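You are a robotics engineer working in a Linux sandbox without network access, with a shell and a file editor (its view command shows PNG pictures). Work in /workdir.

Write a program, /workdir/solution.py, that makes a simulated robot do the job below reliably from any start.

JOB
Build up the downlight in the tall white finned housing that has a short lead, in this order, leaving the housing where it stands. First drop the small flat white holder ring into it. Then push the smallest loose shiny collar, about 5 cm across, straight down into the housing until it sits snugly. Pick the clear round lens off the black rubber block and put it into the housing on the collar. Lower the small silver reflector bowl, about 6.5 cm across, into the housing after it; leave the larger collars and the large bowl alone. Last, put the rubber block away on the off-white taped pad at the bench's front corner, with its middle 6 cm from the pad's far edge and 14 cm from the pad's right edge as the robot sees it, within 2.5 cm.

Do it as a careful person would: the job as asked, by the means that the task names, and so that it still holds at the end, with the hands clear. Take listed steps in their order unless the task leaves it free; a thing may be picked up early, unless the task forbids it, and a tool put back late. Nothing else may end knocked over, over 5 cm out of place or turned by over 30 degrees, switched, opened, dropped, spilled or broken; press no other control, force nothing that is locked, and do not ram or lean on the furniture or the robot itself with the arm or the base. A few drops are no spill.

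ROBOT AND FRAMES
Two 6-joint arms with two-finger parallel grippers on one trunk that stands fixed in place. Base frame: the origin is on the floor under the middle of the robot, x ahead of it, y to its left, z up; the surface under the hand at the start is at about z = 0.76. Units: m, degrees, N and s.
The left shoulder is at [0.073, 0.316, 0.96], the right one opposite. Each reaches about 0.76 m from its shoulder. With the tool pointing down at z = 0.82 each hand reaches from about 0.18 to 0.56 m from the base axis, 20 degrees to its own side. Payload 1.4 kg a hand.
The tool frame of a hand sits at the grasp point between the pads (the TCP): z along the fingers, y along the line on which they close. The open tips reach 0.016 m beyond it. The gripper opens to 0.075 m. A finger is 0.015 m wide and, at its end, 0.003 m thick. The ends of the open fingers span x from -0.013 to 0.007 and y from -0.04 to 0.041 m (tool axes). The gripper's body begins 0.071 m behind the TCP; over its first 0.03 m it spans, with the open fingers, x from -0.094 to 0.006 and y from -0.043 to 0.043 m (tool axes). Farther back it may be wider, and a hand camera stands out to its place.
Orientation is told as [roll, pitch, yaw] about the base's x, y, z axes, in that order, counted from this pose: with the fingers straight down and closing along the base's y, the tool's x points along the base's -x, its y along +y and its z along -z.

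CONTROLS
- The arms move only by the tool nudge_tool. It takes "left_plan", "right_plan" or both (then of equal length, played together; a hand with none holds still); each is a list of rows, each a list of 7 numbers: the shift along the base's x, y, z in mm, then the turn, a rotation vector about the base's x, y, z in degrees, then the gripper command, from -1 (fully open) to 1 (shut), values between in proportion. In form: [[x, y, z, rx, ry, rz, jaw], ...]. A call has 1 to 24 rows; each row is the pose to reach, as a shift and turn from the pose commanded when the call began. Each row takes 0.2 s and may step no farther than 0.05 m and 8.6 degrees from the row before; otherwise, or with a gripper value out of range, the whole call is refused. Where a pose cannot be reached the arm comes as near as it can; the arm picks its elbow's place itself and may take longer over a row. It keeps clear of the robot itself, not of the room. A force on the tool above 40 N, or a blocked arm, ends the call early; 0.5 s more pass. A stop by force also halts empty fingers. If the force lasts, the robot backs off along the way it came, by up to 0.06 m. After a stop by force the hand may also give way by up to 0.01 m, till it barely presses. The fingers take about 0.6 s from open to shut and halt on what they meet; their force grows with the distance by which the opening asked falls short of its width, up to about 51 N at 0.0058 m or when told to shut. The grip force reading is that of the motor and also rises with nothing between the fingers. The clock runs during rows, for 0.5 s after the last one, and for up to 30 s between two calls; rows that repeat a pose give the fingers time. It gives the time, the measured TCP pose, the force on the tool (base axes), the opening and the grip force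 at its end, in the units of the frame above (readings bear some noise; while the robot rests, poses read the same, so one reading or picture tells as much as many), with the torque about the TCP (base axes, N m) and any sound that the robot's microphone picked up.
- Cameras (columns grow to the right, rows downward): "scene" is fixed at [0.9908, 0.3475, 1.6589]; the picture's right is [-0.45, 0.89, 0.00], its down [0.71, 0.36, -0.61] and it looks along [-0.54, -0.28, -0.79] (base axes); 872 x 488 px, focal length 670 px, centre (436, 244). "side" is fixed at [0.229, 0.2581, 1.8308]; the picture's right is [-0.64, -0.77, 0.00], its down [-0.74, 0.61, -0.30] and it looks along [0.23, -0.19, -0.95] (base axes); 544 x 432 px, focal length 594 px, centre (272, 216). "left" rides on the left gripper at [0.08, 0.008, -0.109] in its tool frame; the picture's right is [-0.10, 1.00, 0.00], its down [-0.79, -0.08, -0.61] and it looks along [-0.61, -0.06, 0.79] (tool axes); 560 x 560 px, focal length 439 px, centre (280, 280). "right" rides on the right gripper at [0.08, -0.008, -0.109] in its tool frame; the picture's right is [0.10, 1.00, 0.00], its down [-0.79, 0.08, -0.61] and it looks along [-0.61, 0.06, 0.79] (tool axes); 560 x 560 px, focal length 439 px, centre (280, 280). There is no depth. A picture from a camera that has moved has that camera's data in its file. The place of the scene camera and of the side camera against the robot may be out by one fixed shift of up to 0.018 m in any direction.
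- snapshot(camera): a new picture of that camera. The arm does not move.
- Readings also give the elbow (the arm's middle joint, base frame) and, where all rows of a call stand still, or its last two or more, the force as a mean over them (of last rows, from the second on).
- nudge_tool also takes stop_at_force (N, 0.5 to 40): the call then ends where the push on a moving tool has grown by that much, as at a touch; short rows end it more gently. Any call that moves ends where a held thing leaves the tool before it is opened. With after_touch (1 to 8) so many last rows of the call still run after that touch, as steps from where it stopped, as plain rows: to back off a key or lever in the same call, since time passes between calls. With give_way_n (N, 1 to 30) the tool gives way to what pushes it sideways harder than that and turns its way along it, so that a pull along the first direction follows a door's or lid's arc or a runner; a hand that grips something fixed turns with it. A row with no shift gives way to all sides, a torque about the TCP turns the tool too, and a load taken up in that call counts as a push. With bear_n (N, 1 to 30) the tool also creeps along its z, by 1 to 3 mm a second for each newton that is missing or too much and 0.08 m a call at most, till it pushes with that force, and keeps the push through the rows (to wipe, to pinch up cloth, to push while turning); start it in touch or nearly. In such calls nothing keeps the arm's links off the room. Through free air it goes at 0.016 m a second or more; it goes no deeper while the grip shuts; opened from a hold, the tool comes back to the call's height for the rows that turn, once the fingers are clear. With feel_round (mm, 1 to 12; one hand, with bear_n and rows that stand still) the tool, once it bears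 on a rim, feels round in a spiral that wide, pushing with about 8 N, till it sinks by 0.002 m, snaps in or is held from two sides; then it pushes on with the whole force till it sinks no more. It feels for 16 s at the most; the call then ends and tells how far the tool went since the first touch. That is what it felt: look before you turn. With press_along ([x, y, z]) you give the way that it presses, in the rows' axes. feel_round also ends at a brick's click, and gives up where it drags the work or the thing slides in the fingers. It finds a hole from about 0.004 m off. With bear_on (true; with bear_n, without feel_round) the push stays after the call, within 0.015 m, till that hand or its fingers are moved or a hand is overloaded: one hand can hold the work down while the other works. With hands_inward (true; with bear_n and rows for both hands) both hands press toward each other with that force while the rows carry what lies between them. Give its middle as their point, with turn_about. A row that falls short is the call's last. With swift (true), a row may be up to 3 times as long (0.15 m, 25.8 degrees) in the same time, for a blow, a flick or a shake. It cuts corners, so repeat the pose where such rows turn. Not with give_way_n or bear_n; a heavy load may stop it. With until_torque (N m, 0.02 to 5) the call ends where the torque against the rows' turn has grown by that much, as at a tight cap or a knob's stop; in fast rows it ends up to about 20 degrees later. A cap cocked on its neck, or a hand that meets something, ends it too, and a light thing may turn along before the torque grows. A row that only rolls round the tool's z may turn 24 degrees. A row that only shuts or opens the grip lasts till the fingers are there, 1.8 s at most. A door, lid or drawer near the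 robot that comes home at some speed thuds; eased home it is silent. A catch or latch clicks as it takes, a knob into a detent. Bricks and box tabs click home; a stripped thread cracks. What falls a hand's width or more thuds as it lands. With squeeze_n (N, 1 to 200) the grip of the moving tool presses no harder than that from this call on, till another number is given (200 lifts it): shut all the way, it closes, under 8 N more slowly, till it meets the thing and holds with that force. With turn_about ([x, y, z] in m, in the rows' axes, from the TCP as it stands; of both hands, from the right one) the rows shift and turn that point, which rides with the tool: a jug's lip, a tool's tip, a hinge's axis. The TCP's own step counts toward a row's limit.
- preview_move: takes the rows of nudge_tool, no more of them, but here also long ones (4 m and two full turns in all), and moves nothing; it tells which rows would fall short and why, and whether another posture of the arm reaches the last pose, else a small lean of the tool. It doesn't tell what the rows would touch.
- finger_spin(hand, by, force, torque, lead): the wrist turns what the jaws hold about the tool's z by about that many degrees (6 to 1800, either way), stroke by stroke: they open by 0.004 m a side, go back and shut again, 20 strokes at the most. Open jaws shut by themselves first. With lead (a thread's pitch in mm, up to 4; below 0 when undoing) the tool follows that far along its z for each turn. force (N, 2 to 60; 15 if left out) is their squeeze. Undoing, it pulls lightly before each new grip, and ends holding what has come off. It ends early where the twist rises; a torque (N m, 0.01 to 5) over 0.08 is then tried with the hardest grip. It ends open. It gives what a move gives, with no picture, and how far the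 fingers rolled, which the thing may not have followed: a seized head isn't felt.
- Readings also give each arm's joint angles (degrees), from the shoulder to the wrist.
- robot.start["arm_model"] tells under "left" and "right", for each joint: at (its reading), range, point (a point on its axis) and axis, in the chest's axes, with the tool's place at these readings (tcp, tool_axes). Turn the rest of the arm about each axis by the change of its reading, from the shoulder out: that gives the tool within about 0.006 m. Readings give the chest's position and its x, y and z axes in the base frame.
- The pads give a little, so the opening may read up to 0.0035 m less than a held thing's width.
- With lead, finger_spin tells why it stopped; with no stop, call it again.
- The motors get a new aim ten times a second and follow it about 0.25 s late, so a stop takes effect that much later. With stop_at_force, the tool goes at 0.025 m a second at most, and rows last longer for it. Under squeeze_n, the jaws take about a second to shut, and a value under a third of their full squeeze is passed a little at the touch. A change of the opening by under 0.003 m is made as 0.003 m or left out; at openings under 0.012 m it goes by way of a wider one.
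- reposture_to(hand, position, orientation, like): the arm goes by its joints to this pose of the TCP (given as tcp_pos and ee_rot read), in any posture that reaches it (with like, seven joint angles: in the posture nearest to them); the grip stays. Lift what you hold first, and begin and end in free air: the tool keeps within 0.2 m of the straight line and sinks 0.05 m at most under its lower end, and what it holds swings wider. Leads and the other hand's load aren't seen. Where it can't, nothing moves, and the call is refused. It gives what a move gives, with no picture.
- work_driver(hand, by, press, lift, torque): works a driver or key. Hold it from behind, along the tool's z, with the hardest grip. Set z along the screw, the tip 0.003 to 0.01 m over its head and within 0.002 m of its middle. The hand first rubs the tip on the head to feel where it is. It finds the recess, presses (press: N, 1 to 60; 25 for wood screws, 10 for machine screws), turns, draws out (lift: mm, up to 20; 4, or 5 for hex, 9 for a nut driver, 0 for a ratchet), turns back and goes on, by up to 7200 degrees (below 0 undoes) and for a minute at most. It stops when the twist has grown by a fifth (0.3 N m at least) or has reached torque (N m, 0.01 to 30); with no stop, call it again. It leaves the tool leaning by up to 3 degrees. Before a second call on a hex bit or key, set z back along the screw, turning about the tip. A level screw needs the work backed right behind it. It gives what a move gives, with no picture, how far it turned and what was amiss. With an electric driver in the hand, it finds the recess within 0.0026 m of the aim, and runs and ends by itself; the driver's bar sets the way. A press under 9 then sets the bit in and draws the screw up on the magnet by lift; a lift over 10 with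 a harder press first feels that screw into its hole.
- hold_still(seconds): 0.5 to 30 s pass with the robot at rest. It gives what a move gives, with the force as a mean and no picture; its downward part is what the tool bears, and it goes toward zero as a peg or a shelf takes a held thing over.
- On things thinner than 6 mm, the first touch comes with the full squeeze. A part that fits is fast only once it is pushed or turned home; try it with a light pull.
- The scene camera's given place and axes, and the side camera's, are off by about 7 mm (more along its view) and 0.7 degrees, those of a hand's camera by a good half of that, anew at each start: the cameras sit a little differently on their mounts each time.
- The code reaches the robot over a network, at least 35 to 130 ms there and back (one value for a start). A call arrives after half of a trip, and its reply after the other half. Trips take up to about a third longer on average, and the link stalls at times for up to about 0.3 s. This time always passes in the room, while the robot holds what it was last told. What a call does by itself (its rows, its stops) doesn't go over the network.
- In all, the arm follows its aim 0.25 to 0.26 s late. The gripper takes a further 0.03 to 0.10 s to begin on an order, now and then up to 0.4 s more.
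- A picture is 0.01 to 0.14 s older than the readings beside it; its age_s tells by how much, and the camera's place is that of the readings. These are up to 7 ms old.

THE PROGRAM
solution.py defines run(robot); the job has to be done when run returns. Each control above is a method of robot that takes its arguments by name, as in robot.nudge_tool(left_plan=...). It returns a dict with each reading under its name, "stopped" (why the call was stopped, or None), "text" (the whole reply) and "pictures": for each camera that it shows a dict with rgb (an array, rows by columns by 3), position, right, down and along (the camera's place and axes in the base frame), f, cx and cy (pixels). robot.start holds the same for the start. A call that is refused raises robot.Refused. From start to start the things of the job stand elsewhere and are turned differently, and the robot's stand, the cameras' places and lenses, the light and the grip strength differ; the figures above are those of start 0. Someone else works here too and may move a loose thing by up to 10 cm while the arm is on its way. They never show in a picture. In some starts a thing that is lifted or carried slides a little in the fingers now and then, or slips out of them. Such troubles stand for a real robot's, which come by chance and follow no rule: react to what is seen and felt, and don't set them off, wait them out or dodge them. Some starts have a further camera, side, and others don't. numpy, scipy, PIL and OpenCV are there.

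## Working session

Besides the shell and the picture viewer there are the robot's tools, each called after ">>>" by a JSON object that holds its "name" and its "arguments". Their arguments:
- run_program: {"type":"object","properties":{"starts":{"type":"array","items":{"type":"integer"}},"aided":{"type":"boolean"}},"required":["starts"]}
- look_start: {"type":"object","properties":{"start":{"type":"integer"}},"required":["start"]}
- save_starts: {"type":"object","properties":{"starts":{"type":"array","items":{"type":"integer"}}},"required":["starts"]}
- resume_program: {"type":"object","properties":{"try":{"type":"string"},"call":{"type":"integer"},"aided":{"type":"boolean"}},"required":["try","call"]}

Start 0 reads:
time: 0.0
left_tcp_pos: [0.1936, 0.5224, 1.0193]
left_ee_rot: [0.9, 0.2, 0.2]
left_wrist_force: [0.5, -0.6, -0.2]
left_ft_torque: [0.0, 0.05, -0.01]
left_finger_gap: 0.0751
left_gripper_force: 0.0
left_joint angles: [-51.0, 2.7, 0.0, 92.9, 83.8, 90.7, -50.8]
left_elbow: [0.0809, 0.3251, 1.224]
right_tcp_pos: [0.3971, -0.3017, 0.8838]
right_ee_rot: [-0.4, 0.0, 0.3]
right_wrist_force: [-1.3, 0.4, 0.3]
right_ft_torque: [0.0, -0.01, -0.02]
right_finger_gap: 0.0751
right_gripper_force: 0.0
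right_joint angles: [0.0, 26.8, 0.0, 93.4, 59.8, 90.4, -0.3]
right_elbow: [0.1991, -0.3001, 1.196]
chest position: [-0.0002, 0.0001, 0.9602]
chest axes: [[1.0, 0.0, 0.0], [0.0, 1.0, 0.0], [0.0, 0.0, 1.0]]
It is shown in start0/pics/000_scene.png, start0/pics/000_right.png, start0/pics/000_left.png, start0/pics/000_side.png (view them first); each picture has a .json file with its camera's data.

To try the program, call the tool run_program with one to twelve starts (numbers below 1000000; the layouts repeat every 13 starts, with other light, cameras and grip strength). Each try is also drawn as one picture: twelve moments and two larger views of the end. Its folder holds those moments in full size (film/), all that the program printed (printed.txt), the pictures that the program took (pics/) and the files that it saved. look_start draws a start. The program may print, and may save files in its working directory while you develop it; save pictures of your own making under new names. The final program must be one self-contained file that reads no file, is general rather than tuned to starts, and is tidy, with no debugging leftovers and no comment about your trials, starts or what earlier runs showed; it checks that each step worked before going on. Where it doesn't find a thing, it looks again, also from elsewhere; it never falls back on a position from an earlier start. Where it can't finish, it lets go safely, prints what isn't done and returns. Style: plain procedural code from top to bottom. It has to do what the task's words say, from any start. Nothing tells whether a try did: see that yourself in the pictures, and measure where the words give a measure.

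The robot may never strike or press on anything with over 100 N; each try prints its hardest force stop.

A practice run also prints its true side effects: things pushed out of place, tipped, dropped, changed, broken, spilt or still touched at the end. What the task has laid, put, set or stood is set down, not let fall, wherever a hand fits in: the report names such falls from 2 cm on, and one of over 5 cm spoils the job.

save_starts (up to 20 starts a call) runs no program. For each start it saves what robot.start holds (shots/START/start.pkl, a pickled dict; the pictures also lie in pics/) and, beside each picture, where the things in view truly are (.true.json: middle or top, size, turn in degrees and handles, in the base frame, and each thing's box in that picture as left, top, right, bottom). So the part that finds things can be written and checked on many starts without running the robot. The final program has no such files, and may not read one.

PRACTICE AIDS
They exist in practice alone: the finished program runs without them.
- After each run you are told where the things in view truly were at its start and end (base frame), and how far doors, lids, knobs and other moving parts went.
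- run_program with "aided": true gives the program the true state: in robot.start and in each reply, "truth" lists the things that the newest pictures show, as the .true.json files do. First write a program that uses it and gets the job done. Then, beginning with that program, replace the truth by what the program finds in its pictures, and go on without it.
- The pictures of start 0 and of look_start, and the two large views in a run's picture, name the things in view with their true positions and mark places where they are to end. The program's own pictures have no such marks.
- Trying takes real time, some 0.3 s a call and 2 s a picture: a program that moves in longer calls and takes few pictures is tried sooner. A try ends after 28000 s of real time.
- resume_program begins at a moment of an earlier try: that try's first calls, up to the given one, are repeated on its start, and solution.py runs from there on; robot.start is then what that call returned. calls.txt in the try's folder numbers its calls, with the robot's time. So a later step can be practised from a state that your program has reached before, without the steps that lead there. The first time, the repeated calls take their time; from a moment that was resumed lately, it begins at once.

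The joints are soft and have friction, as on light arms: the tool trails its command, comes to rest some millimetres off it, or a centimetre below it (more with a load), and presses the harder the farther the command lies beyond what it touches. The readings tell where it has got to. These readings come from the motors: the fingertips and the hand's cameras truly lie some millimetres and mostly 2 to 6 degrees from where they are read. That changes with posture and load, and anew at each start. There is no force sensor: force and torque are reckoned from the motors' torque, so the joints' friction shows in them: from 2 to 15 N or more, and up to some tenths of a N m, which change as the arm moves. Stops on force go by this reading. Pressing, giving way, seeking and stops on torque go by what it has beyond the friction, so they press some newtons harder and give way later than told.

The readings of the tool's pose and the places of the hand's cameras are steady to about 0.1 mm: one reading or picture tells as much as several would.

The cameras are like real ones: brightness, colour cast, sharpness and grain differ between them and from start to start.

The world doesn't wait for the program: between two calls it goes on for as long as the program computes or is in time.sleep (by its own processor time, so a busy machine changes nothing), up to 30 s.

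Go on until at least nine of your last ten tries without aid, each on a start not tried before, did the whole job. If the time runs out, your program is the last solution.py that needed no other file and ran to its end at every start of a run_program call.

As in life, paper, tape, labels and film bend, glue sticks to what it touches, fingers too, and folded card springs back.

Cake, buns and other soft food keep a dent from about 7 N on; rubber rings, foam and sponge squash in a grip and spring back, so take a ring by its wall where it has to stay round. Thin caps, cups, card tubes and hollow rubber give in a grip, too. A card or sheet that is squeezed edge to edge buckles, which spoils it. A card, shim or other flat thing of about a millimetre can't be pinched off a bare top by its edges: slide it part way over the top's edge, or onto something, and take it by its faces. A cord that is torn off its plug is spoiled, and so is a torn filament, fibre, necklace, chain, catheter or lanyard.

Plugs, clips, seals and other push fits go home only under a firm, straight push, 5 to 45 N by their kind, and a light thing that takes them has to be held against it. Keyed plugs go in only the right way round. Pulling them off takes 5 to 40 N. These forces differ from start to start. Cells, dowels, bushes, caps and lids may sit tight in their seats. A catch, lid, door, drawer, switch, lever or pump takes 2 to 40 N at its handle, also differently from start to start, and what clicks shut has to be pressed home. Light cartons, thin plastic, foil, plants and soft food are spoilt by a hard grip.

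```bash
cd /workdir; ls -laR . | head -50; cat start0/pics/*.json; nproc; free -g; python3 -V
```

```text
.:
total 16
drwxr-xr-x  4 agent agent 4096 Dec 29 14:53 .
drwxr-xr-x 22 root  root  4096 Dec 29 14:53 ..
drwxr-xr-x  2 agent agent 4096 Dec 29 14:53 pics
drwxr-xr-x  3 agent agent 4096 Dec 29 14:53 start0

./pics:
total 8
drwxr-xr-x 2 agent agent 4096 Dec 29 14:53 .
drwxr-xr-x 4 agent agent 4096 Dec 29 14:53 ..

./start0:
total 12
drwxr-xr-x 3 agent agent 4096 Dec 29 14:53 .
drwxr-xr-x 4 agent agent 4096 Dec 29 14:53 ..
drwxr-xr-x 2 agent agent 4096 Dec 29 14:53 pics

./start0/pics:
total 1856
drwxr-xr-x 2 agent agent   4096 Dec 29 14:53 .
drwxr-xr-x 3 agent agent   4096 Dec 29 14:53 ..
-rw-r--r-- 1 agent agent    196 Jan  1  1970 000_left.json
-rw-r--r-- 1 agent agent 414721 Jan  1  1970 000_left.png
-rw-r--r-- 1 agent agent    199 Jan  1  1970 000_right.json
-rw-r--r-- 1 agent agent 394607 Jan  1  1970 000_right.png
-rw-r--r-- 1 agent agent    198 Jan  1  1970 000_scene.json
-rw-r--r-- 1 agent agent 664036 Jan  1  1970 000_scene.png
-rw-r--r-- 1 agent agent    195 Jan  1  1970 000_side.json
-rw-r--r-- 1 agent agent 392435 Jan  1  1970 000_side.png
{"position": [0.1143, 0.528, 1.1289], "right": [0.095, 0.9954, 0.0167], "down": [0.7886, -0.0854, 0.6089], "along": [0.6075, -0.0447, -0.793], "f": 438.8, "cx": 280.0, "cy": 280.0, "age_s": 0.021}{"position": [0.3172, -0.3095, 0.9936], "right": [-0.1028, 0.9947, -0.0055], "down": [0.7863, 0.0846, 0.612], "along": [0.6093, 0.0586, -0.7908], "f": 438.8, "cx": 280.0, "cy": 280.0, "age_s": 0.021}{"position": [0.9908, 0.3475, 1.6589], "right": [-0.4535, 0.8913, 0.0], "down": [0.7054, 0.3589, -0.6112], "along": [-0.5447, -0.2772, -0.7915], "f": 670.4, "cx": 436.0, "cy": 244.0, "age_s": 0.016}{"position": [0.229, 0.2581, 1.8308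], "right": [-0.636, -0.7717, 0.0], "down": [-0.7365, 0.6069, -0.2988], "along": [0.2306, -0.19, -0.9543], "f": 593.5, "cx": 272.0, "cy": 216.0, "age_s": 0.028}2
               total        used        free      shared  buff/cache   available
Mem:               3           0           3           0           0           3
Swap:              0           0           0
Python 3.13.15
```

View /workdir/start0/pics/000_scene.png

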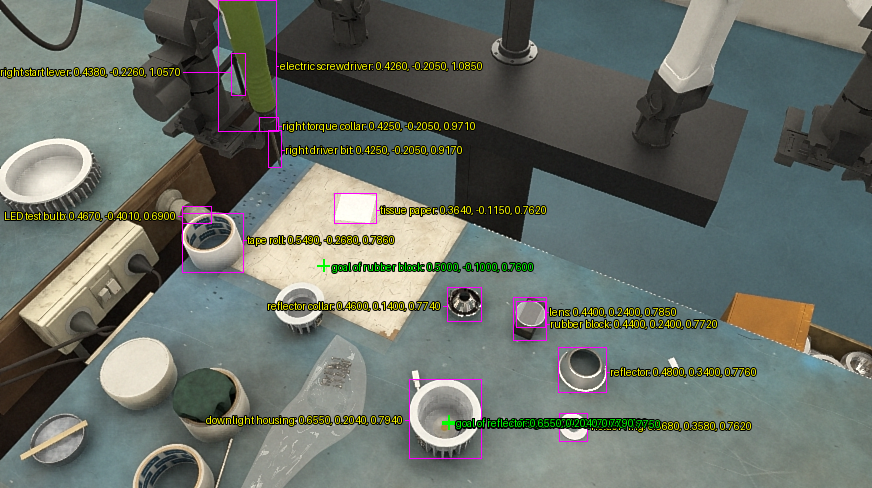

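View /workdir/start0/pics/000_right.png

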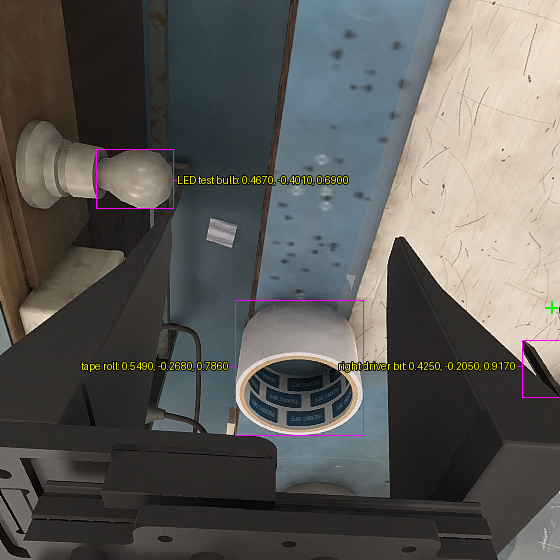

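View /workdir/start0/pics/000_left.png

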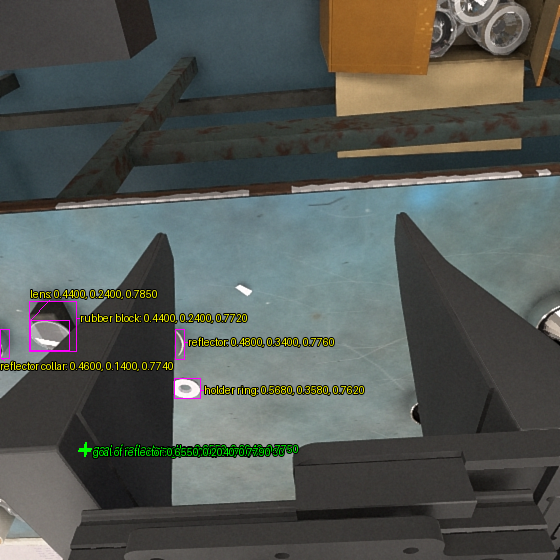

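View /workdir/start0/pics/000_side.png

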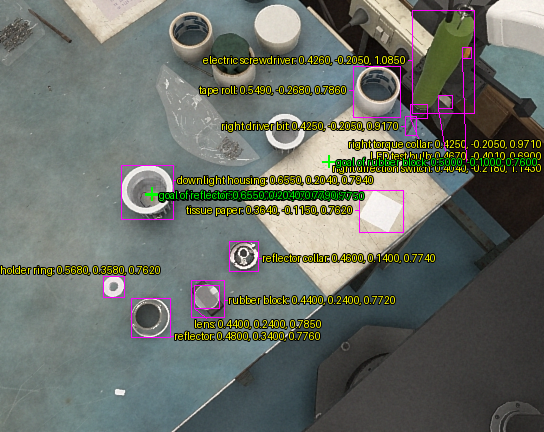

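>>> {"name": "save_starts", "arguments": {"starts": [0,1,2,3,4,5,6,7,8,9,10,11,12,13,14,15,16,17,18,19]}}

```text
shots/0: start.pkl, pics/000_scene.true.json, pics/000_right.true.json, pics/000_left.true.json, pics/000_side.true.json
shots/1: start.pkl, pics/000_scene.true.json, pics/000_right.true.json, pics/000_left.true.json, pics/000_side.true.json
shots/2: start.pkl, pics/000_scene.true.json, pics/000_right.true.json, pics/000_left.true.json, pics/000_side.true.json
shots/3: start.pkl, pics/000_scene.true.json, pics/000_right.true.json, pics/000_left.true.json, pics/000_side.true.json
shots/4: start.pkl, pics/000_scene.true.json, pics/000_right.true.json, pics/000_left.true.json, pics/000_side.true.json
shots/5: start.pkl, pics/000_scene.true.json, pics/000_right.true.json, pics/000_left.true.json, pics/000_side.true.json
shots/6: start.pkl, pics/000_scene.true.json, pics/000_right.true.json, pics/000_left.true.json, pics/000_side.true.json
shots/7: start.pkl, pics/000_scene.true.json, pics/000_right.true.json, pics/000_left.true.json, pics/000_side.true.json
shots/8: start.pkl, pics/000_scene.true.json, pics/000_right.true.json, pics/000_left.true.json, pics/000_side.true.json
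shots/9: start.pkl, pics/000_scene.true.json, pics/000_right.true.json, pics/000_left.true.json, pics/000_side.true.json
shots/10: start.pkl, pics/000_scene.true.json, pics/000_right.true.json, pics/000_left.true.json, pics/000_side.true.json
shots/11: start.pkl, pics/000_scene.true.json, pics/000_right.true.json, pics/000_left.true.json, pics/000_side.true.json
shots/12: start.pkl, pics/000_scene.true.json, pics/000_right.true.json, pics/000_left.true.json, pics/000_side.true.json
shots/13: start.pkl, pics/000_scene.true.json, pics/000_right.true.json, pics/000_left.true.json, pics/000_side.true.json
shots/14: start.pkl, pics/000_scene.true.json, pics/000_right.true.json, pics/000_left.true.json, pics/000_side.true.json
shots/15: start.pkl, pics/000_scene.true.json, pics/000_right.true.json, pics/000_left.true.json, pics/000_side.true.json
shots/16: start.pkl, pics/000_scene.true.json, pics/000_right.true.json, pics/000_left.true.json, pics/000_side.true.json
shots/17: start.pkl, pics/000_scene.true.json, pics/000_right.true.json, pics/000_left.true.json, pics/000_side.true.json
shots/18: start.pkl, pics/000_scene.true.json, pics/000_right.true.json, pics/000_left.true.json, pics/000_side.true.json
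shots/19: start.pkl, pics/000_scene.true.json, pics/000_right.true.json, pics/000_left.true.json, pics/000_side.true.json
```

```bash
cd /workdir; ls shots/0 shots/0/pics; cat shots/0/pics/000_scene.true.json; echo; python3 -c "
import pickle
d=pickle.load(open('shots/0/start.pkl','rb'))
for k,v in d.items():
    if k=='pictures':
        for c,p in v.items(): print(c,{a:(b if a!='rgb' else b.shape) for a,b in p.items()})
    else: print(k,v)
"; pip list 2>/dev/null
```

```text
shots/0:
pics
start.pkl

shots/0/pics:
000_left.json
000_left.png
000_left.true.json
000_right.json
000_right.png
000_right.true.json
000_scene.json
000_scene.png
000_scene.true.json
000_side.json
000_side.png
000_side.true.json
{"time_s": 0.0, "things": [{"name": "holder ring", "centre": [0.568, 0.358, 0.762], "size": [0.038, 0.036, 0.003], "yaw": 149.0, "tilt": 0, "foot_top_z": [0.76, 0.763], "box": [559, 413, 587, 441]}, {"name": "downlight housing", "centre": [0.655, 0.204, 0.794], "size": [0.093, 0.093, 0.068], "yaw": -23.0, "tilt": 0, "foot_top_z": [0.76, 0.828], "box": [409, 379, 481, 458]}, {"name": "reflector collar", "centre": [0.46, 0.14, 0.774], "size": [0.053, 0.053, 0.028], "yaw": -90.0, "tilt": 0, "foot_top_z": [0.76, 0.788], "box": [447, 287, 481, 321]}, {"name": "first housing mouth", "top": [0.655, 0.204, 0.775], "size": [0.071, 0.071], "yaw": -15.0}, {"name": "lens", "centre": [0.44, 0.24, 0.785], "size": [0.045, 0.045, 0.003], "yaw": -90.0, "tilt": 0, "foot_top_z": [0.784, 0.787], "box": [516, 301, 545, 327]}, {"name": "reflector", "centre": [0.48, 0.34, 0.776], "size": [0.069, 0.066, 0.033], "yaw": -90.0, "tilt": 0, "foot_top_z": [0.76, 0.793], "box": [558, 347, 606, 392]}, {"name": "rubber block", "centre": [0.44, 0.24, 0.772], "size": [0.03, 0.06, 0.024], "yaw": -90.0, "tilt":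 0, "foot_top_z": [0.76, 0.784], "box": [513, 297, 546, 340]}, {"name": "taped work pad", "top": [0.434, -0.082, 0.762], "size": [0.288, 0.24], "yaw": -90.0}, {"name": "right driver bit", "centre": [0.425, -0.205, 0.917], "moves": "turns", "axis": [-0.01, 0.0, -1.0], "pivot": [0.424, -0.205, 0.875], "now": -0.0, "shut_open": [0.0, 360.0], "box": [268, 130, 281, 167]}, {"name": "right torque collar", "centre": [0.425, -0.205, 0.971], "moves": "turns", "axis": [0.01, 0.0, 1.0], "pivot": [0.425, -0.205, 0.971], "now": 60.0, "shut_open": [0.0, 200.0], "box": [259, 117, 278, 131]}, {"name": "tape roll", "centre": [0.549, -0.268, 0.786], "size": [0.084, 0.084, 0.05], "yaw": -90.0, "tilt": 2, "foot_top_z": [0.76, 0.812], "box": [182, 213, 243, 272]}, {"name": "right start lever", "centre": [0.438, -0.226, 1.057], "handles": [[0.439, -0.228, 1.035]], "moves": "turns", "axis": [0.87, 0.5, -0.01], "pivot": [0.437, -0.225, 1.088], "now": -0.0, "shut_open": [0.0, 4.0], "box": [231, 53, 245, 95]}, {"name": "tissue paper", "centre": [0.364, -0.115, 0.762], "corners": [[0.403, -0.133, 0.762], [0.382, -0.075, 0.762], [0.324, -0.096, 0.762], [0.345, -0.155, 0.762]], "top_z": 0.762, "own_corners": [[0.324, -0.096, 0.762], [0.345, -0.155, 0.762], [0.403, -0.133, 0.762], [0.382, -0.075, 0.762]], "lies_open": 1.0, "box": [334, 193, 376, 223]}, {"name": "LED test bulb", "centre": [0.467, -0.401, 0.69], "size": [0.043, 0.041, 0.052], "yaw": 0.0, "tilt": 90, "foot_top_z": [0.67, 0.711], "box": [182, 206, 211, 223]}, {"name": "electric screwdriver", "centre": [0.426, -0.205, 1.085], "size": [0.045, 0.045, 0.255], "yaw": -60.0, "tilt": 0, "foot_top_z": [0.958, 1.213], "box": [218, 0, 276, 131]}, {"name": "right direction switch", "centre": [0.404, -0.218, 1.143], "handles": [[0.401, -0.219, 1.143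]], "moves": "slides", "axis": [0.01, 0.0, 1.0], "now": -0.0, "shut_open": [0.0, 0.01]}]}
stopped None
text time: 0.0
left_tcp_pos: [0.1936, 0.5224, 1.0193]
left_ee_rot: [0.9, 0.2, 0.2]
left_wrist_force: [0.5, -0.6, -0.2]
left_ft_torque: [0.0, 0.05, -0.01]
left_finger_gap: 0.0751
left_gripper_force: 0.0
left_joint angles: [-51.0, 2.7, 0.0, 92.9, 83.8, 90.7, -50.8]
left_elbow: [0.0809, 0.3251, 1.224]
right_tcp_pos: [0.3971, -0.3017, 0.8838]
right_ee_rot: [-0.4, 0.0, 0.3]
right_wrist_force: [-1.3, 0.4, 0.3]
right_ft_torque: [0.0, -0.01, -0.02]
right_finger_gap: 0.0751
right_gripper_force: 0.0
right_joint angles: [0.0, 26.8, 0.0, 93.4, 59.8, 90.4, -0.3]
right_elbow: [0.1991, -0.3001, 1.196]
chest position: [-0.0002, 0.0001, 0.9602]
chest axes: [[1.0, 0.0, 0.0], [0.0, 1.0, 0.0], [0.0, 0.0, 1.0]]
time 0.0
left_tcp_pos [0.1936, 0.5224, 1.0193]
left_ee_rot [0.9, 0.2, 0.2]
left_wrist_force [0.5, -0.6, -0.2]
left_ft_torque [0.0, 0.05, -0.01]
left_finger_gap 0.0751
left_gripper_force 0.0
left_joint angles [-51.0, 2.7, 0.0, 92.9, 83.8, 90.7, -50.8]
left_elbow [0.0809, 0.3251, 1.224]
right_tcp_pos [0.3971, -0.3017, 0.8838]
right_ee_rot [-0.4, 0.0, 0.3]
right_wrist_force [-1.3, 0.4, 0.3]
right_ft_torque [0.0, -0.01, -0.02]
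right_finger_gap 0.0751
right_gripper_force 0.0
right_joint angles [0.0, 26.8, 0.0, 93.4, 59.8, 90.4, -0.3]
right_elbow [0.1991, -0.3001, 1.196]
chest position [-0.0002, 0.0001, 0.9602]
chest axes [[1.0, 0.0, 0.0], [0.0, 1.0, 0.0], [0.0, 0.0, 1.0]]
scene {'position': array([0.9908, 0.3475, 1.6589]), 'right': array([-0.4535,  0.8913,  0.    ]), 'down': array([ 0.7054,  0.3589, -0.6112]), 'along': array([-0.5447, -0.2772, -0.7915]), 'f': 670.4, 'cx': 436.0, 'cy': 244.0, 'age_s': 0.016, 'rgb': (488, 872, 3)}
right {'position': array([ 0.3172, -0.3095,  0.9936]), 'right': array([-0.1028,  0.9947, -0.0055]), 'down': array([0.7863, 0.0846, 0.612 ]), 'along': array([ 0.6093,  0.0586, -0.7908]), 'f': 438.8, 'cx': 280.0, 'cy': 280.0, 'age_s': 0.021, 'rgb': (560, 560, 3)}
left {'position': array([0.1143, 0.528 , 1.1289]), 'right': array([0.095 , 0.9954, 0.0167]), 'down': array([ 0.7886, -0.0854,  0.6089]), 'along': array([ 0.6075, -0.0447, -0.793 ]), 'f': 438.8, 'cx': 280.0, 'cy': 280.0, 'age_s': 0.021, 'rgb': (560, 560, 3)}
side {'position': array([0.229 , 0.2581, 1.8308]), 'right': array([-0.636 , -0.7717,  0.    ]), 'down': array([-0.7365,  0.6069, -0.2988]), 'along': array([ 0.2306, -0.19  , -0.9543]), 'f': 593.5, 'cx': 272.0, 'cy': 216.0, 'age_s': 0.028, 'rgb': (432, 544, 3)}
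arm_model {'left': {'at': [-50.99, 2.72, 0.0, 92.92, 83.79, 90.67, -50.85], 'range': [[-148.0, 173.0], [-88.0, 118.0], [0.0, 0.0], [2.0, 175.0], [-88.0, 88.0], [2.0, 178.0], [-118.0, 118.0]], 'point': [[0.06, 0.3, -0.0409], [0.0726, 0.3155, 0.0], [0.0726, 0.3155, 0.0], [0.0805, 0.3253, 0.2637], [0.2377, 0.5193, 0.2993], [0.263, 0.5506, 0.2257], [0.238, 0.5204, 0.19]], 'axis': [[0.0, 0.0, -1.0], [-0.7771, 0.6294, 0.0], [0.0, 0.0, 0.0], [-0.7771, 0.6294, 0.0], [-0.7771, 0.6294, 0.0], [0.6294, 0.777, 0.0098], [0.0029, -0.015, 0.9999]], 'slides': [False, False, False, False, False, False, False], 'tcp': [0.1936, 0.5223, 0.0592], 'tool_axes': [[-1.0, -0.0026, 0.0029], [-0.0026, 0.9999, 0.015], [-0.0029, 0.015, -0.9999]]}, 'right': {'at': [-0.02, 26.8, 0.0, 93.39, 59.8, 90.4, -0.34], 'range': [[-148.0, 173.0], [-88.0, 118.0], [0.0, 0.0], [2.0, 175.0], [-88.0, 88.0], [2.0, 178.0], [-118.0, 118.0]], 'point': [[0.06, -0.3, -0.0409], [0.08, -0.3, 0.0], [0.08, -0.3, 0.0], [0.199, -0.3, 0.2356], [0.441, -0.3001, 0.1643], [0.4805, -0.3002, 0.0903], [0.441, -0.3004, 0.055]], 'axis': [[0.0, 0.0, 1.0], [0.0004, 1.0, 0.0], [0.0, 0.0, 0.0], [0.0004, 1.0, 0.0], [0.0004, 1.0, 0.0], [-1.0, 0.0004, -0.0002], [0.0001, -0.0071, -1.0]], 'slides': [False, False, False, False, False, False, False], 'tcp': [0.397, -0.3016, -0.076], 'tool_axes': [[-1.0, -0.0055, -0.0001], [-0.0055, 1.0, -0.0071], [0.0001, -0.0071, -1.0]]}}
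```

```bash
cd /workdir; cat > tab.py <<'E'
import pickle,json,glob,sys,numpy as np
for s in range(20):
    d=pickle.load(open(f'shots/{s}/start.pkl','rb'))
    T={}
    for f in glob.glob(f'shots/{s}/pics/*.true.json'):
        for t in json.load(open(f))['things']: T[t['name']]=t
    print('---',s,list(d['pictures']),d['left_tcp_pos'],d['right_tcp_pos'],d['chest position'], d['pictures']['scene']['position'],d['pictures']['scene']['f'])
    for n in ['holder ring','downlight housing','reflector collar','lens','reflector','rubber block','taped work pad','tissue paper','electric screwdriver']:
        t=T.get(n)
        if t: print('   ',n,t.get('centre',t.get('top')),t.get('size'),t.get('yaw'))
        else: print('   ',n,'NONE')
    print('   others',[n for n in T if n not in ['holder ring','downlight housing','reflector collar','lens','reflector','rubber block','taped work pad','tissue paper','electric screwdriver']])
E
python3 tab.py
```

```text
--- 0 ['scene', 'right', 'left', 'side'] [0.1936, 0.5224, 1.0193] [0.3971, -0.3017, 0.8838] [-0.0002, 0.0001, 0.9602] [0.9908 0.3475 1.6589] 670.4
    holder ring [0.568, 0.358, 0.762] [0.038, 0.036, 0.003] 149.0
    downlight housing [0.655, 0.204, 0.794] [0.093, 0.093, 0.068] -23.0
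    reflector collar [0.46, 0.14, 0.774] [0.053, 0.053, 0.028] -90.0
    lens [0.44, 0.24, 0.785] [0.045, 0.045, 0.003] -90.0
    reflector [0.48, 0.34, 0.776] [0.069, 0.066, 0.033] -90.0
    rubber block [0.44, 0.24, 0.772] [0.03, 0.06, 0.024] -90.0
    taped work pad [0.434, -0.082, 0.762] [0.288, 0.24] -90.0
    tissue paper [0.364, -0.115, 0.762] None None
    electric screwdriver [0.426, -0.205, 1.085] [0.045, 0.045, 0.255] -60.0
   others ['first housing mouth', 'right driver bit', 'right torque collar', 'tape roll', 'right start lever', 'LED test bulb', 'right direction switch']
--- 1 ['scene', 'right', 'left', 'side'] [0.2215, 0.5038, 1.0183] [0.2654, -0.0611, 1.02] [0.0001, -0.0, 0.96] [1.1425 0.0811 1.4172] 670.4
    holder ring [0.569, 0.35, 0.762] [0.038, 0.036, 0.003] 107.0
    downlight housing [0.547, 0.088, 0.794] [0.093, 0.093, 0.068] -76.0
    reflector collar [0.36, 0.04, 0.774] [0.053, 0.053, 0.028] -90.0
    lens [0.34, 0.14, 0.785] [0.045, 0.045, 0.003] -90.0
    reflector [0.38, 0.24, 0.776] [0.069, 0.066, 0.033] -90.0
    rubber block [0.34, 0.14, 0.772] [0.03, 0.06, 0.024] -90.0
    taped work pad [0.334, -0.182, 0.762] [0.288, 0.24] -90.0
    tissue paper [0.31, 0.356, 0.762] None None
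    electric screwdriver [0.326, -0.305, 1.085] [0.045, 0.045, 0.255] -60.0
   others ['first housing mouth', 'right torque collar', 'right driver bit', 'right start lever', 'small downlight housing', 'large reflector collar']
--- 2 ['scene', 'right', 'left', 'side'] [0.2759, 0.1873, 1.0193] [0.2657, -0.0585, 1.0204] [0.0001, -0.0001, 0.9598] [1.0154 0.25   1.8612] 670.4
    holder ring [0.56, 0.179, 0.762] [0.038, 0.036, 0.003] 91.0
    downlight housing [0.489, 0.065, 0.794] [0.093, 0.093, 0.068] -85.0
    reflector collar [0.36, 0.04, 0.774] [0.053, 0.053, 0.028] -90.0
    lens [0.34, 0.14, 0.785] [0.045, 0.045, 0.003] -90.0
    reflector [0.38, 0.24, 0.776] [0.069, 0.066, 0.033] -90.0
    rubber block [0.34, 0.14, 0.772] [0.03, 0.06, 0.024] -90.0
    taped work pad [0.334, -0.182, 0.762] [0.288, 0.24] -90.0
    tissue paper [0.31, 0.356, 0.762] None None
    electric screwdriver [0.326, -0.305, 1.085] [0.045, 0.045, 0.255] -60.0
   others ['first housing mouth', 'right torque collar', 'right driver bit', 'right start lever', 'lead connector', 'downlight lead']
--- 3 ['scene', 'right', 'left', 'side'] [0.2169, 0.5065, 1.0182] [0.3795, -0.4091, 0.886] [-0.0, -0.0001, 0.9602] [ 0.994  -0.4795  1.3868] 660.9
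    holder ring [0.587, 0.343, 0.762] [0.038, 0.036, 0.003] 147.0
    downlight housing [0.467, 0.103, 0.794] [0.093, 0.093, 0.068] -89.0
    reflector collar [0.36, 0.04, 0.774] [0.053, 0.053, 0.028] -90.0
    lens [0.34, 0.14, 0.785] [0.045, 0.045, 0.003] -90.0
    reflector [0.38, 0.24, 0.776] [0.069, 0.066, 0.033] -90.0
    rubber block [0.34, 0.14, 0.772] [0.03, 0.06, 0.024] -90.0
    taped work pad [0.334, -0.182, 0.762] [0.288, 0.24] -90.0
    tissue paper [0.264, -0.215, 0.762] None None
    electric screwdriver [0.326, -0.305, 1.085] [0.045, 0.045, 0.255] -60.0
   others ['first housing mouth', 'right driver bit', 'tape roll', 'right torque collar', 'right start lever', 'LED test bulb', 'rail light plug']
--- 4 ['scene', 'right', 'left', 'side'] [0.2173, 0.5106, 1.0184] [0.2677, -0.0504, 1.0178] [0.0002, -0.0001, 0.9601] [1.1355 0.1086 1.5506] 670.4
    holder ring [0.552, 0.354, 0.762] [0.038, 0.036, 0.003] -3.0
    downlight housing [0.626, 0.158, 0.794] [0.093, 0.093, 0.068] -125.0
    reflector collar [0.41, 0.04, 0.774] [0.053, 0.053, 0.028] -90.0
    lens [0.39, 0.14, 0.785] [0.045, 0.045, 0.003] -90.0
    reflector [0.43, 0.24, 0.776] [0.069, 0.066, 0.033] -90.0
    rubber block [0.39, 0.14, 0.772] [0.03, 0.06, 0.024] -90.0
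    taped work pad [0.384, -0.182, 0.762] [0.288, 0.24] -90.0
    tissue paper [0.36, 0.356, 0.762] None None
    electric screwdriver [0.376, -0.305, 1.085] [0.045, 0.045, 0.255] -60.0
   others ['first housing mouth', 'right torque collar', 'right driver bit', 'right start lever', 'large reflector collar', 'small downlight housing']
--- 5 ['scene', 'right', 'left', 'side'] [0.206, 0.5207, 1.0185] [0.3788, -0.407, 0.8847] [0.0001, 0.0, 0.9601] [1.0082 0.556  1.5129] 670.4
    holder ring [0.516, 0.435, 0.762] [0.038, 0.036, 0.003] -82.0
    downlight housing [0.598, 0.131, 0.794] [0.093, 0.093, 0.068] -64.0
    reflector collar [0.41, 0.09, 0.774] [0.053, 0.053, 0.028] -90.0
    lens [0.39, 0.19, 0.785] [0.045, 0.045, 0.003] -90.0
    reflector [0.43, 0.29, 0.776] [0.069, 0.066, 0.033] -90.0
    rubber block [0.39, 0.19, 0.772] [0.03, 0.06, 0.024] -90.0
    taped work pad [0.384, -0.132, 0.762] [0.288, 0.24] -90.0
    tissue paper [0.314, -0.165, 0.762] None None
    electric screwdriver [0.376, -0.255, 1.085] [0.045, 0.045, 0.255] -60.0
   others ['first housing mouth', 'right driver bit', 'right torque collar', 'tape roll', 'LED test bulb', 'right start lever', 'rail light plug']
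--- 6 ['scene', 'right', 'left', 'side'] [0.2623, 0.4601, 1.0166] [0.2592, -0.0885, 1.0191] [0.0, 0.0001, 0.9599] [ 0.8937 -0.5482  1.506 ] 607.9
    holder ring [0.515, 0.127, 0.762] [0.038, 0.036, 0.003] 3.0
    downlight housing [0.593, 0.011, 0.794] [0.093, 0.093, 0.068] -10.0
    reflector collar [0.41, -0.06, 0.774] [0.053, 0.053, 0.028] -90.0
    lens [0.39, 0.04, 0.785] [0.045, 0.045, 0.003] -90.0
    reflector [0.43, 0.14, 0.776] [0.069, 0.066, 0.033] -90.0
    rubber block [0.39, 0.04, 0.772] [0.03, 0.06, 0.024] -90.0
    taped work pad [0.384, -0.282, 0.762] [0.288, 0.24] -90.0
    tissue paper [0.313, -0.315, 0.762] None None
    electric screwdriver [0.376, -0.405, 1.085] [0.045, 0.045, 0.255] -60.0
   others ['first housing mouth', 'large reflector collar', 'right torque collar', 'right driver bit', 'right start lever']
--- 7 ['scene', 'right', 'left', 'side'] [0.2793, 0.1818, 1.0195] [0.2497, -0.1084, 1.0197] [0.0001, -0.0, 0.9601] [0.9015 0.1249 1.5895] 589.2
    holder ring [0.6, 0.202, 0.762] [0.038, 0.036, 0.003] -92.0
    downlight housing [0.597, 0.033, 0.794] [0.093, 0.093, 0.068] 115.0
    reflector collar [0.41, -0.01, 0.774] [0.053, 0.053, 0.028] -90.0
    lens [0.39, 0.09, 0.785] [0.045, 0.045, 0.003] -90.0
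    reflector [0.43, 0.19, 0.776] [0.069, 0.066, 0.033] -90.0
    rubber block [0.39, 0.09, 0.772] [0.03, 0.06, 0.024] -90.0
    taped work pad [0.384, -0.232, 0.762] [0.288, 0.24] -90.0
    tissue paper [0.314, -0.265, 0.762] None None
    electric screwdriver [0.376, -0.355, 1.085] [0.045, 0.045, 0.255] -60.0
   others ['first housing mouth', 'right torque collar', 'right driver bit', 'right start lever', 'small downlight housing']
--- 8 ['scene', 'right', 'left', 'side'] [0.2437, 0.4797, 1.0164] [0.2616, -0.0803, 1.0198] [0.0, 0.0001, 0.9599] [1.1984 0.082  1.4118] 670.4
    holder ring [0.593, 0.202, 0.762] [0.038, 0.036, 0.003] 20.0
    downlight housing [0.572, 0.058, 0.794] [0.093, 0.093, 0.068] 121.0
    reflector collar [0.41, -0.01, 0.774] [0.053, 0.053, 0.028] -90.0
    lens [0.39, 0.09, 0.785] [0.045, 0.045, 0.003] -90.0
    reflector [0.43, 0.19, 0.776] [0.069, 0.066, 0.033] -90.0
    rubber block [0.39, 0.09, 0.772] [0.03, 0.06, 0.024] -90.0
    taped work pad [0.384, -0.232, 0.762] [0.288, 0.24] -90.0
    tissue paper [0.36, 0.306, 0.762] None None
    electric screwdriver [0.376, -0.355, 1.085] [0.045, 0.045, 0.255] -60.0
   others ['first housing mouth', 'right torque collar', 'right driver bit', 'right start lever', 'large reflector collar', 'small downlight housing']
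--- 9 ['scene', 'right', 'left', 'side'] [0.279, 0.2779, 1.0192] [0.3789, -0.4097, 0.8848] [0.0002, 0.0, 0.96] [0.9905 0.4598 1.4901] 563.2
    holder ring [0.62, 0.364, 0.762] [0.038, 0.036, 0.003] 21.0
    downlight housing [0.62, 0.203, 0.794] [0.093, 0.093, 0.068] -34.0
    reflector collar [0.41, 0.09, 0.774] [0.053, 0.053, 0.028] -90.0
    lens [0.39, 0.19, 0.785] [0.045, 0.045, 0.003] -90.0
    reflector [0.43, 0.29, 0.776] [0.069, 0.066, 0.033] -90.0
    rubber block [0.39, 0.19, 0.772] [0.03, 0.06, 0.024] -90.0
    taped work pad [0.384, -0.132, 0.762] [0.288, 0.24] -90.0
    tissue paper [0.314, -0.165, 0.762] None None
    electric screwdriver [0.376, -0.255, 1.085] [0.045, 0.045, 0.255] -60.0
   others ['first housing mouth', 'right driver bit', 'right torque collar', 'tape roll', 'LED test bulb', 'right start lever', 'rail light plug']
--- 10 ['scene', 'right', 'left', 'side'] [0.243, 0.4861, 1.0189] [0.2664, -0.0567, 1.0197] [-0.0, -0.0, 0.9598] [1.0118 0.253  1.6058] 645.3
    holder ring [0.58, 0.275, 0.762] [0.038, 0.036, 0.003] 167.0
    downlight housing [0.516, 0.05, 0.794] [0.093, 0.093, 0.068] 4.0
    reflector collar [0.41, -0.01, 0.774] [0.053, 0.053, 0.028] -90.0
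    lens [0.39, 0.09, 0.785] [0.045, 0.045, 0.003] -90.0
    reflector [0.43, 0.19, 0.776] [0.069, 0.066, 0.033] -90.0
    rubber block [0.39, 0.09, 0.772] [0.03, 0.06, 0.024] -90.0
    taped work pad [0.384, -0.232, 0.762] [0.288, 0.24] -90.0
    tissue paper [0.314, -0.265, 0.762] None None
    electric screwdriver [0.376, -0.355, 1.085] [0.045, 0.045, 0.255] -60.0
   others ['first housing mouth', 'right torque collar', 'right driver bit', 'large reflector collar', 'lead connector', 'right start lever']
--- 11 ['scene', 'right', 'left', 'side'] [0.2949, 0.264, 1.0201] [0.3787, -0.4091, 0.8853] [-0.0, 0.0001, 0.96] [0.9975 0.2687 1.4542] 670.4
    holder ring [0.493, 0.3, 0.762] [0.038, 0.036, 0.003] -178.0
    downlight housing [0.543, 0.145, 0.794] [0.093, 0.093, 0.068] 35.0
    reflector collar [0.36, 0.04, 0.774] [0.053, 0.053, 0.028] -90.0
    lens [0.34, 0.14, 0.785] [0.045, 0.045, 0.003] -90.0
    reflector [0.38, 0.24, 0.776] [0.069, 0.066, 0.033] -90.0
    rubber block [0.34, 0.14, 0.772] [0.03, 0.06, 0.024] -90.0
    taped work pad [0.334, -0.182, 0.762] [0.288, 0.24] -90.0
    tissue paper [0.264, -0.215, 0.762] None None
    electric screwdriver [0.326, -0.305, 1.085] [0.045, 0.045, 0.255] -60.0
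   others ['first housing mouth', 'right driver bit', 'tape roll', 'right torque collar', 'right start lever', 'LED test bulb', 'rail light plug']
--- 12 ['scene', 'right', 'left', 'side'] [0.2973, 0.2579, 1.0186] [0.2693, -0.0477, 1.0179] [0.0001, -0.0002, 0.96] [1.1012 0.2702 1.3738] 670.4
    holder ring [0.437, 0.376, 0.762] [0.038, 0.036, 0.003] 149.0
    downlight housing [0.575, 0.148, 0.794] [0.093, 0.093, 0.068] 71.0
    reflector collar [0.41, 0.09, 0.774] [0.053, 0.053, 0.028] -90.0
    lens [0.39, 0.19, 0.785] [0.045, 0.045, 0.003] -90.0
    reflector [0.43, 0.29, 0.776] [0.069, 0.066, 0.033] -90.0
    rubber block [0.39, 0.19, 0.772] [0.03, 0.06, 0.024] -90.0
    taped work pad [0.384, -0.132, 0.762] [0.288, 0.24] -90.0
    tissue paper [0.36, 0.406, 0.762] None None
    electric screwdriver [0.376, -0.255, 1.085] [0.045, 0.045, 0.255] -60.0
   others ['first housing mouth', 'right torque collar', 'right driver bit', 'right start lever', 'small downlight housing', 'screw']
--- 13 ['scene', 'right', 'left', 'side'] [0.1963, 0.524, 1.0193] [0.3972, -0.3028, 0.8837] [-0.0001, -0.0001, 0.9601] [1.0225 0.5084 1.5545] 670.4
    holder ring [0.568, 0.358, 0.762] [0.038, 0.036, 0.003] 149.0
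    downlight housing [0.655, 0.204, 0.794] [0.093, 0.093, 0.068] -23.0
    reflector collar [0.46, 0.14, 0.774] [0.053, 0.053, 0.028] -90.0
    lens [0.44, 0.24, 0.785] [0.045, 0.045, 0.003] -90.0
    reflector [0.48, 0.34, 0.776] [0.069, 0.066, 0.033] -90.0
    rubber block [0.44, 0.24, 0.772] [0.03, 0.06, 0.024] -90.0
    taped work pad [0.434, -0.082, 0.762] [0.288, 0.24] -90.0
    tissue paper [0.364, -0.115, 0.762] None None
    electric screwdriver [0.426, -0.205, 1.085] [0.045, 0.045, 0.255] -60.0
   others ['first housing mouth', 'right driver bit', 'right torque collar', 'tape roll', 'right start lever', 'LED test bulb', 'rail light plug']
--- 14 ['scene', 'right', 'left', 'side'] [0.2242, 0.5059, 1.0186] [0.2669, -0.0546, 1.0199] [-0.0, -0.0001, 0.9601] [1.097  0.3991 1.3864] 667.6
    holder ring [0.569, 0.35, 0.762] [0.038, 0.036, 0.003] 107.0
    downlight housing [0.547, 0.088, 0.794] [0.093, 0.093, 0.068] -76.0
    reflector collar [0.36, 0.04, 0.774] [0.053, 0.053, 0.028] -90.0
    lens [0.34, 0.14, 0.785] [0.045, 0.045, 0.003] -90.0
    reflector [0.38, 0.24, 0.776] [0.069, 0.066, 0.033] -90.0
    rubber block [0.34, 0.14, 0.772] [0.03, 0.06, 0.024] -90.0
    taped work pad [0.334, -0.182, 0.762] [0.288, 0.24] -90.0
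    tissue paper [0.31, 0.356, 0.762] None None
    electric screwdriver [0.326, -0.305, 1.085] [0.045, 0.045, 0.255] -60.0
   others ['first housing mouth', 'right torque collar', 'right driver bit', 'right start lever', 'small downlight housing', 'large reflector collar']
--- 15 ['scene', 'right', 'left', 'side'] [0.2838, 0.1788, 1.0192] [0.2623, -0.0712, 1.02] [-0.0001, 0.0, 0.96] [1.215  0.3215 1.6446] 670.4
    holder ring [0.56, 0.179, 0.762] [0.038, 0.036, 0.003] 91.0
    downlight housing [0.489, 0.065, 0.794] [0.093, 0.093, 0.068] -85.0
    reflector collar [0.36, 0.04, 0.774] [0.053, 0.053, 0.028] -90.0
    lens [0.34, 0.14, 0.785] [0.045, 0.045, 0.003] -90.0
    reflector [0.38, 0.24, 0.776] [0.069, 0.066, 0.033] -90.0
    rubber block [0.34, 0.14, 0.772] [0.03, 0.06, 0.024] -90.0
    taped work pad [0.334, -0.182, 0.762] [0.288, 0.24] -90.0
    tissue paper [0.31, 0.356, 0.762] None None
    electric screwdriver [0.326, -0.305, 1.085] [0.045, 0.045, 0.255] -60.0
   others ['first housing mouth', 'right torque collar', 'right driver bit', 'right start lever', 'lead connector', 'downlight lead']
--- 16 ['scene', 'right', 'left', 'side'] [0.217, 0.5068, 1.0179] [0.2655, -0.058, 1.0205] [-0.0002, 0.0001, 0.96] [0.4742 0.6198 1.6615] 555.0
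    holder ring [0.587, 0.343, 0.762] [0.038, 0.036, 0.003] 147.0
    downlight housing [0.467, 0.103, 0.794] [0.093, 0.093, 0.068] -89.0
    reflector collar [0.36, 0.04, 0.774] [0.053, 0.053, 0.028] -90.0
    lens [0.34, 0.14, 0.785] [0.045, 0.045, 0.003] -90.0
    reflector [0.38, 0.24, 0.776] [0.069, 0.066, 0.033] -90.0
    rubber block [0.34, 0.14, 0.772] [0.03, 0.06, 0.024] -90.0
    taped work pad [0.334, -0.182, 0.762] [0.288, 0.24] -90.0
    tissue paper [0.31, 0.356, 0.762] None None
    electric screwdriver [0.326, -0.305, 1.085] [0.045, 0.045, 0.255] -60.0
   others ['first housing mouth', 'right torque collar', 'right driver bit', 'right start lever', 'lead connector', 'downlight lead']
--- 17 ['scene', 'right', 'left', 'side'] [0.2159, 0.5069, 1.0193] [0.2622, -0.0709, 1.0195] [-0.0002, -0.0001, 0.9601] [1.0696 0.128  1.6173] 670.4
    holder ring [0.552, 0.354, 0.762] [0.038, 0.036, 0.003] -3.0
    downlight housing [0.626, 0.158, 0.794] [0.093, 0.093, 0.068] -125.0
    reflector collar [0.41, 0.04, 0.774] [0.053, 0.053, 0.028] -90.0
    lens [0.39, 0.14, 0.785] [0.045, 0.045, 0.003] -90.0
    reflector [0.43, 0.24, 0.776] [0.069, 0.066, 0.033] -90.0
    rubber block [0.39, 0.14, 0.772] [0.03, 0.06, 0.024] -90.0
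    taped work pad [0.384, -0.182, 0.762] [0.288, 0.24] -90.0
    tissue paper [0.36, 0.356, 0.762] None None
    electric screwdriver [0.376, -0.305, 1.085] [0.045, 0.045, 0.255] -60.0
   others ['first housing mouth', 'right torque collar', 'right driver bit', 'right start lever', 'large reflector collar', 'small downlight housing']
--- 18 ['scene', 'right', 'left', 'side'] [0.2054, 0.5184, 1.0181] [0.3785, -0.407, 0.8849] [0.0001, -0.0001, 0.96] [1.0234 0.0743 1.6922] 670.4
    holder ring [0.516, 0.435, 0.762] [0.038, 0.036, 0.003] -82.0
    downlight housing [0.598, 0.131, 0.794] [0.093, 0.093, 0.068] -64.0
    reflector collar [0.41, 0.09, 0.774] [0.053, 0.053, 0.028] -90.0
    lens [0.39, 0.19, 0.785] [0.045, 0.045, 0.003] -90.0
    reflector [0.43, 0.29, 0.776] [0.069, 0.066, 0.033] -90.0
    rubber block [0.39, 0.19, 0.772] [0.03, 0.06, 0.024] -90.0
    taped work pad [0.384, -0.132, 0.762] [0.288, 0.24] -90.0
    tissue paper [0.314, -0.165, 0.762] None None
    electric screwdriver [0.376, -0.255, 1.085] [0.045, 0.045, 0.255] -60.0
   others ['first housing mouth', 'right driver bit', 'right torque collar', 'tape roll', 'LED test bulb', 'right start lever', 'rail light plug']
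--- 19 ['scene', 'right', 'left', 'side'] [0.2625, 0.4601, 1.0164] [0.2978, -0.1507, 1.0192] [0.0, -0.0, 0.9601] [ 0.9126 -0.4496  1.5774] 655.6
    holder ring [0.515, 0.127, 0.762] [0.038, 0.036, 0.003] 3.0
    downlight housing [0.593, 0.011, 0.794] [0.093, 0.093, 0.068] -10.0
    reflector collar [0.41, -0.06, 0.774] [0.053, 0.053, 0.028] -90.0
    lens [0.39, 0.04, 0.785] [0.045, 0.045, 0.003] -90.0
    reflector [0.43, 0.14, 0.776] [0.069, 0.066, 0.033] -90.0
    rubber block [0.39, 0.04, 0.772] [0.03, 0.06, 0.024] -90.0
    taped work pad [0.384, -0.282, 0.762] [0.288, 0.24] -90.0
    tissue paper [0.36, 0.256, 0.762] None None
    electric screwdriver [0.376, -0.405, 1.085] [0.045, 0.045, 0.255] -60.0
   others ['first housing mouth', 'right torque collar', 'right driver bit', 'right start lever', 'large reflector collar', 'small downlight housing']
```

```bash
cd /workdir; cat > mont.py <<'E'
import pickle,sys,numpy as np,cv2
def load(s): return pickle.load(open(f'shots/{s}/start.pkl','rb'))
for name,rng in (('a',range(0,6)),('b',range(6,12)),('c',range(12,18))):
    ims=[load(s)['pictures']['scene']['rgb'] for s in rng]
    ims=[cv2.resize(i,(872,488)) for i in ims]
    m=np.vstack([np.hstack(ims[i:i+2]) for i in range(0,6,2)])
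    cv2.imwrite(f'/tmp/m_{name}.png',m[...,::-1])
E
python3 mont.py
```

```text
(no output)
```

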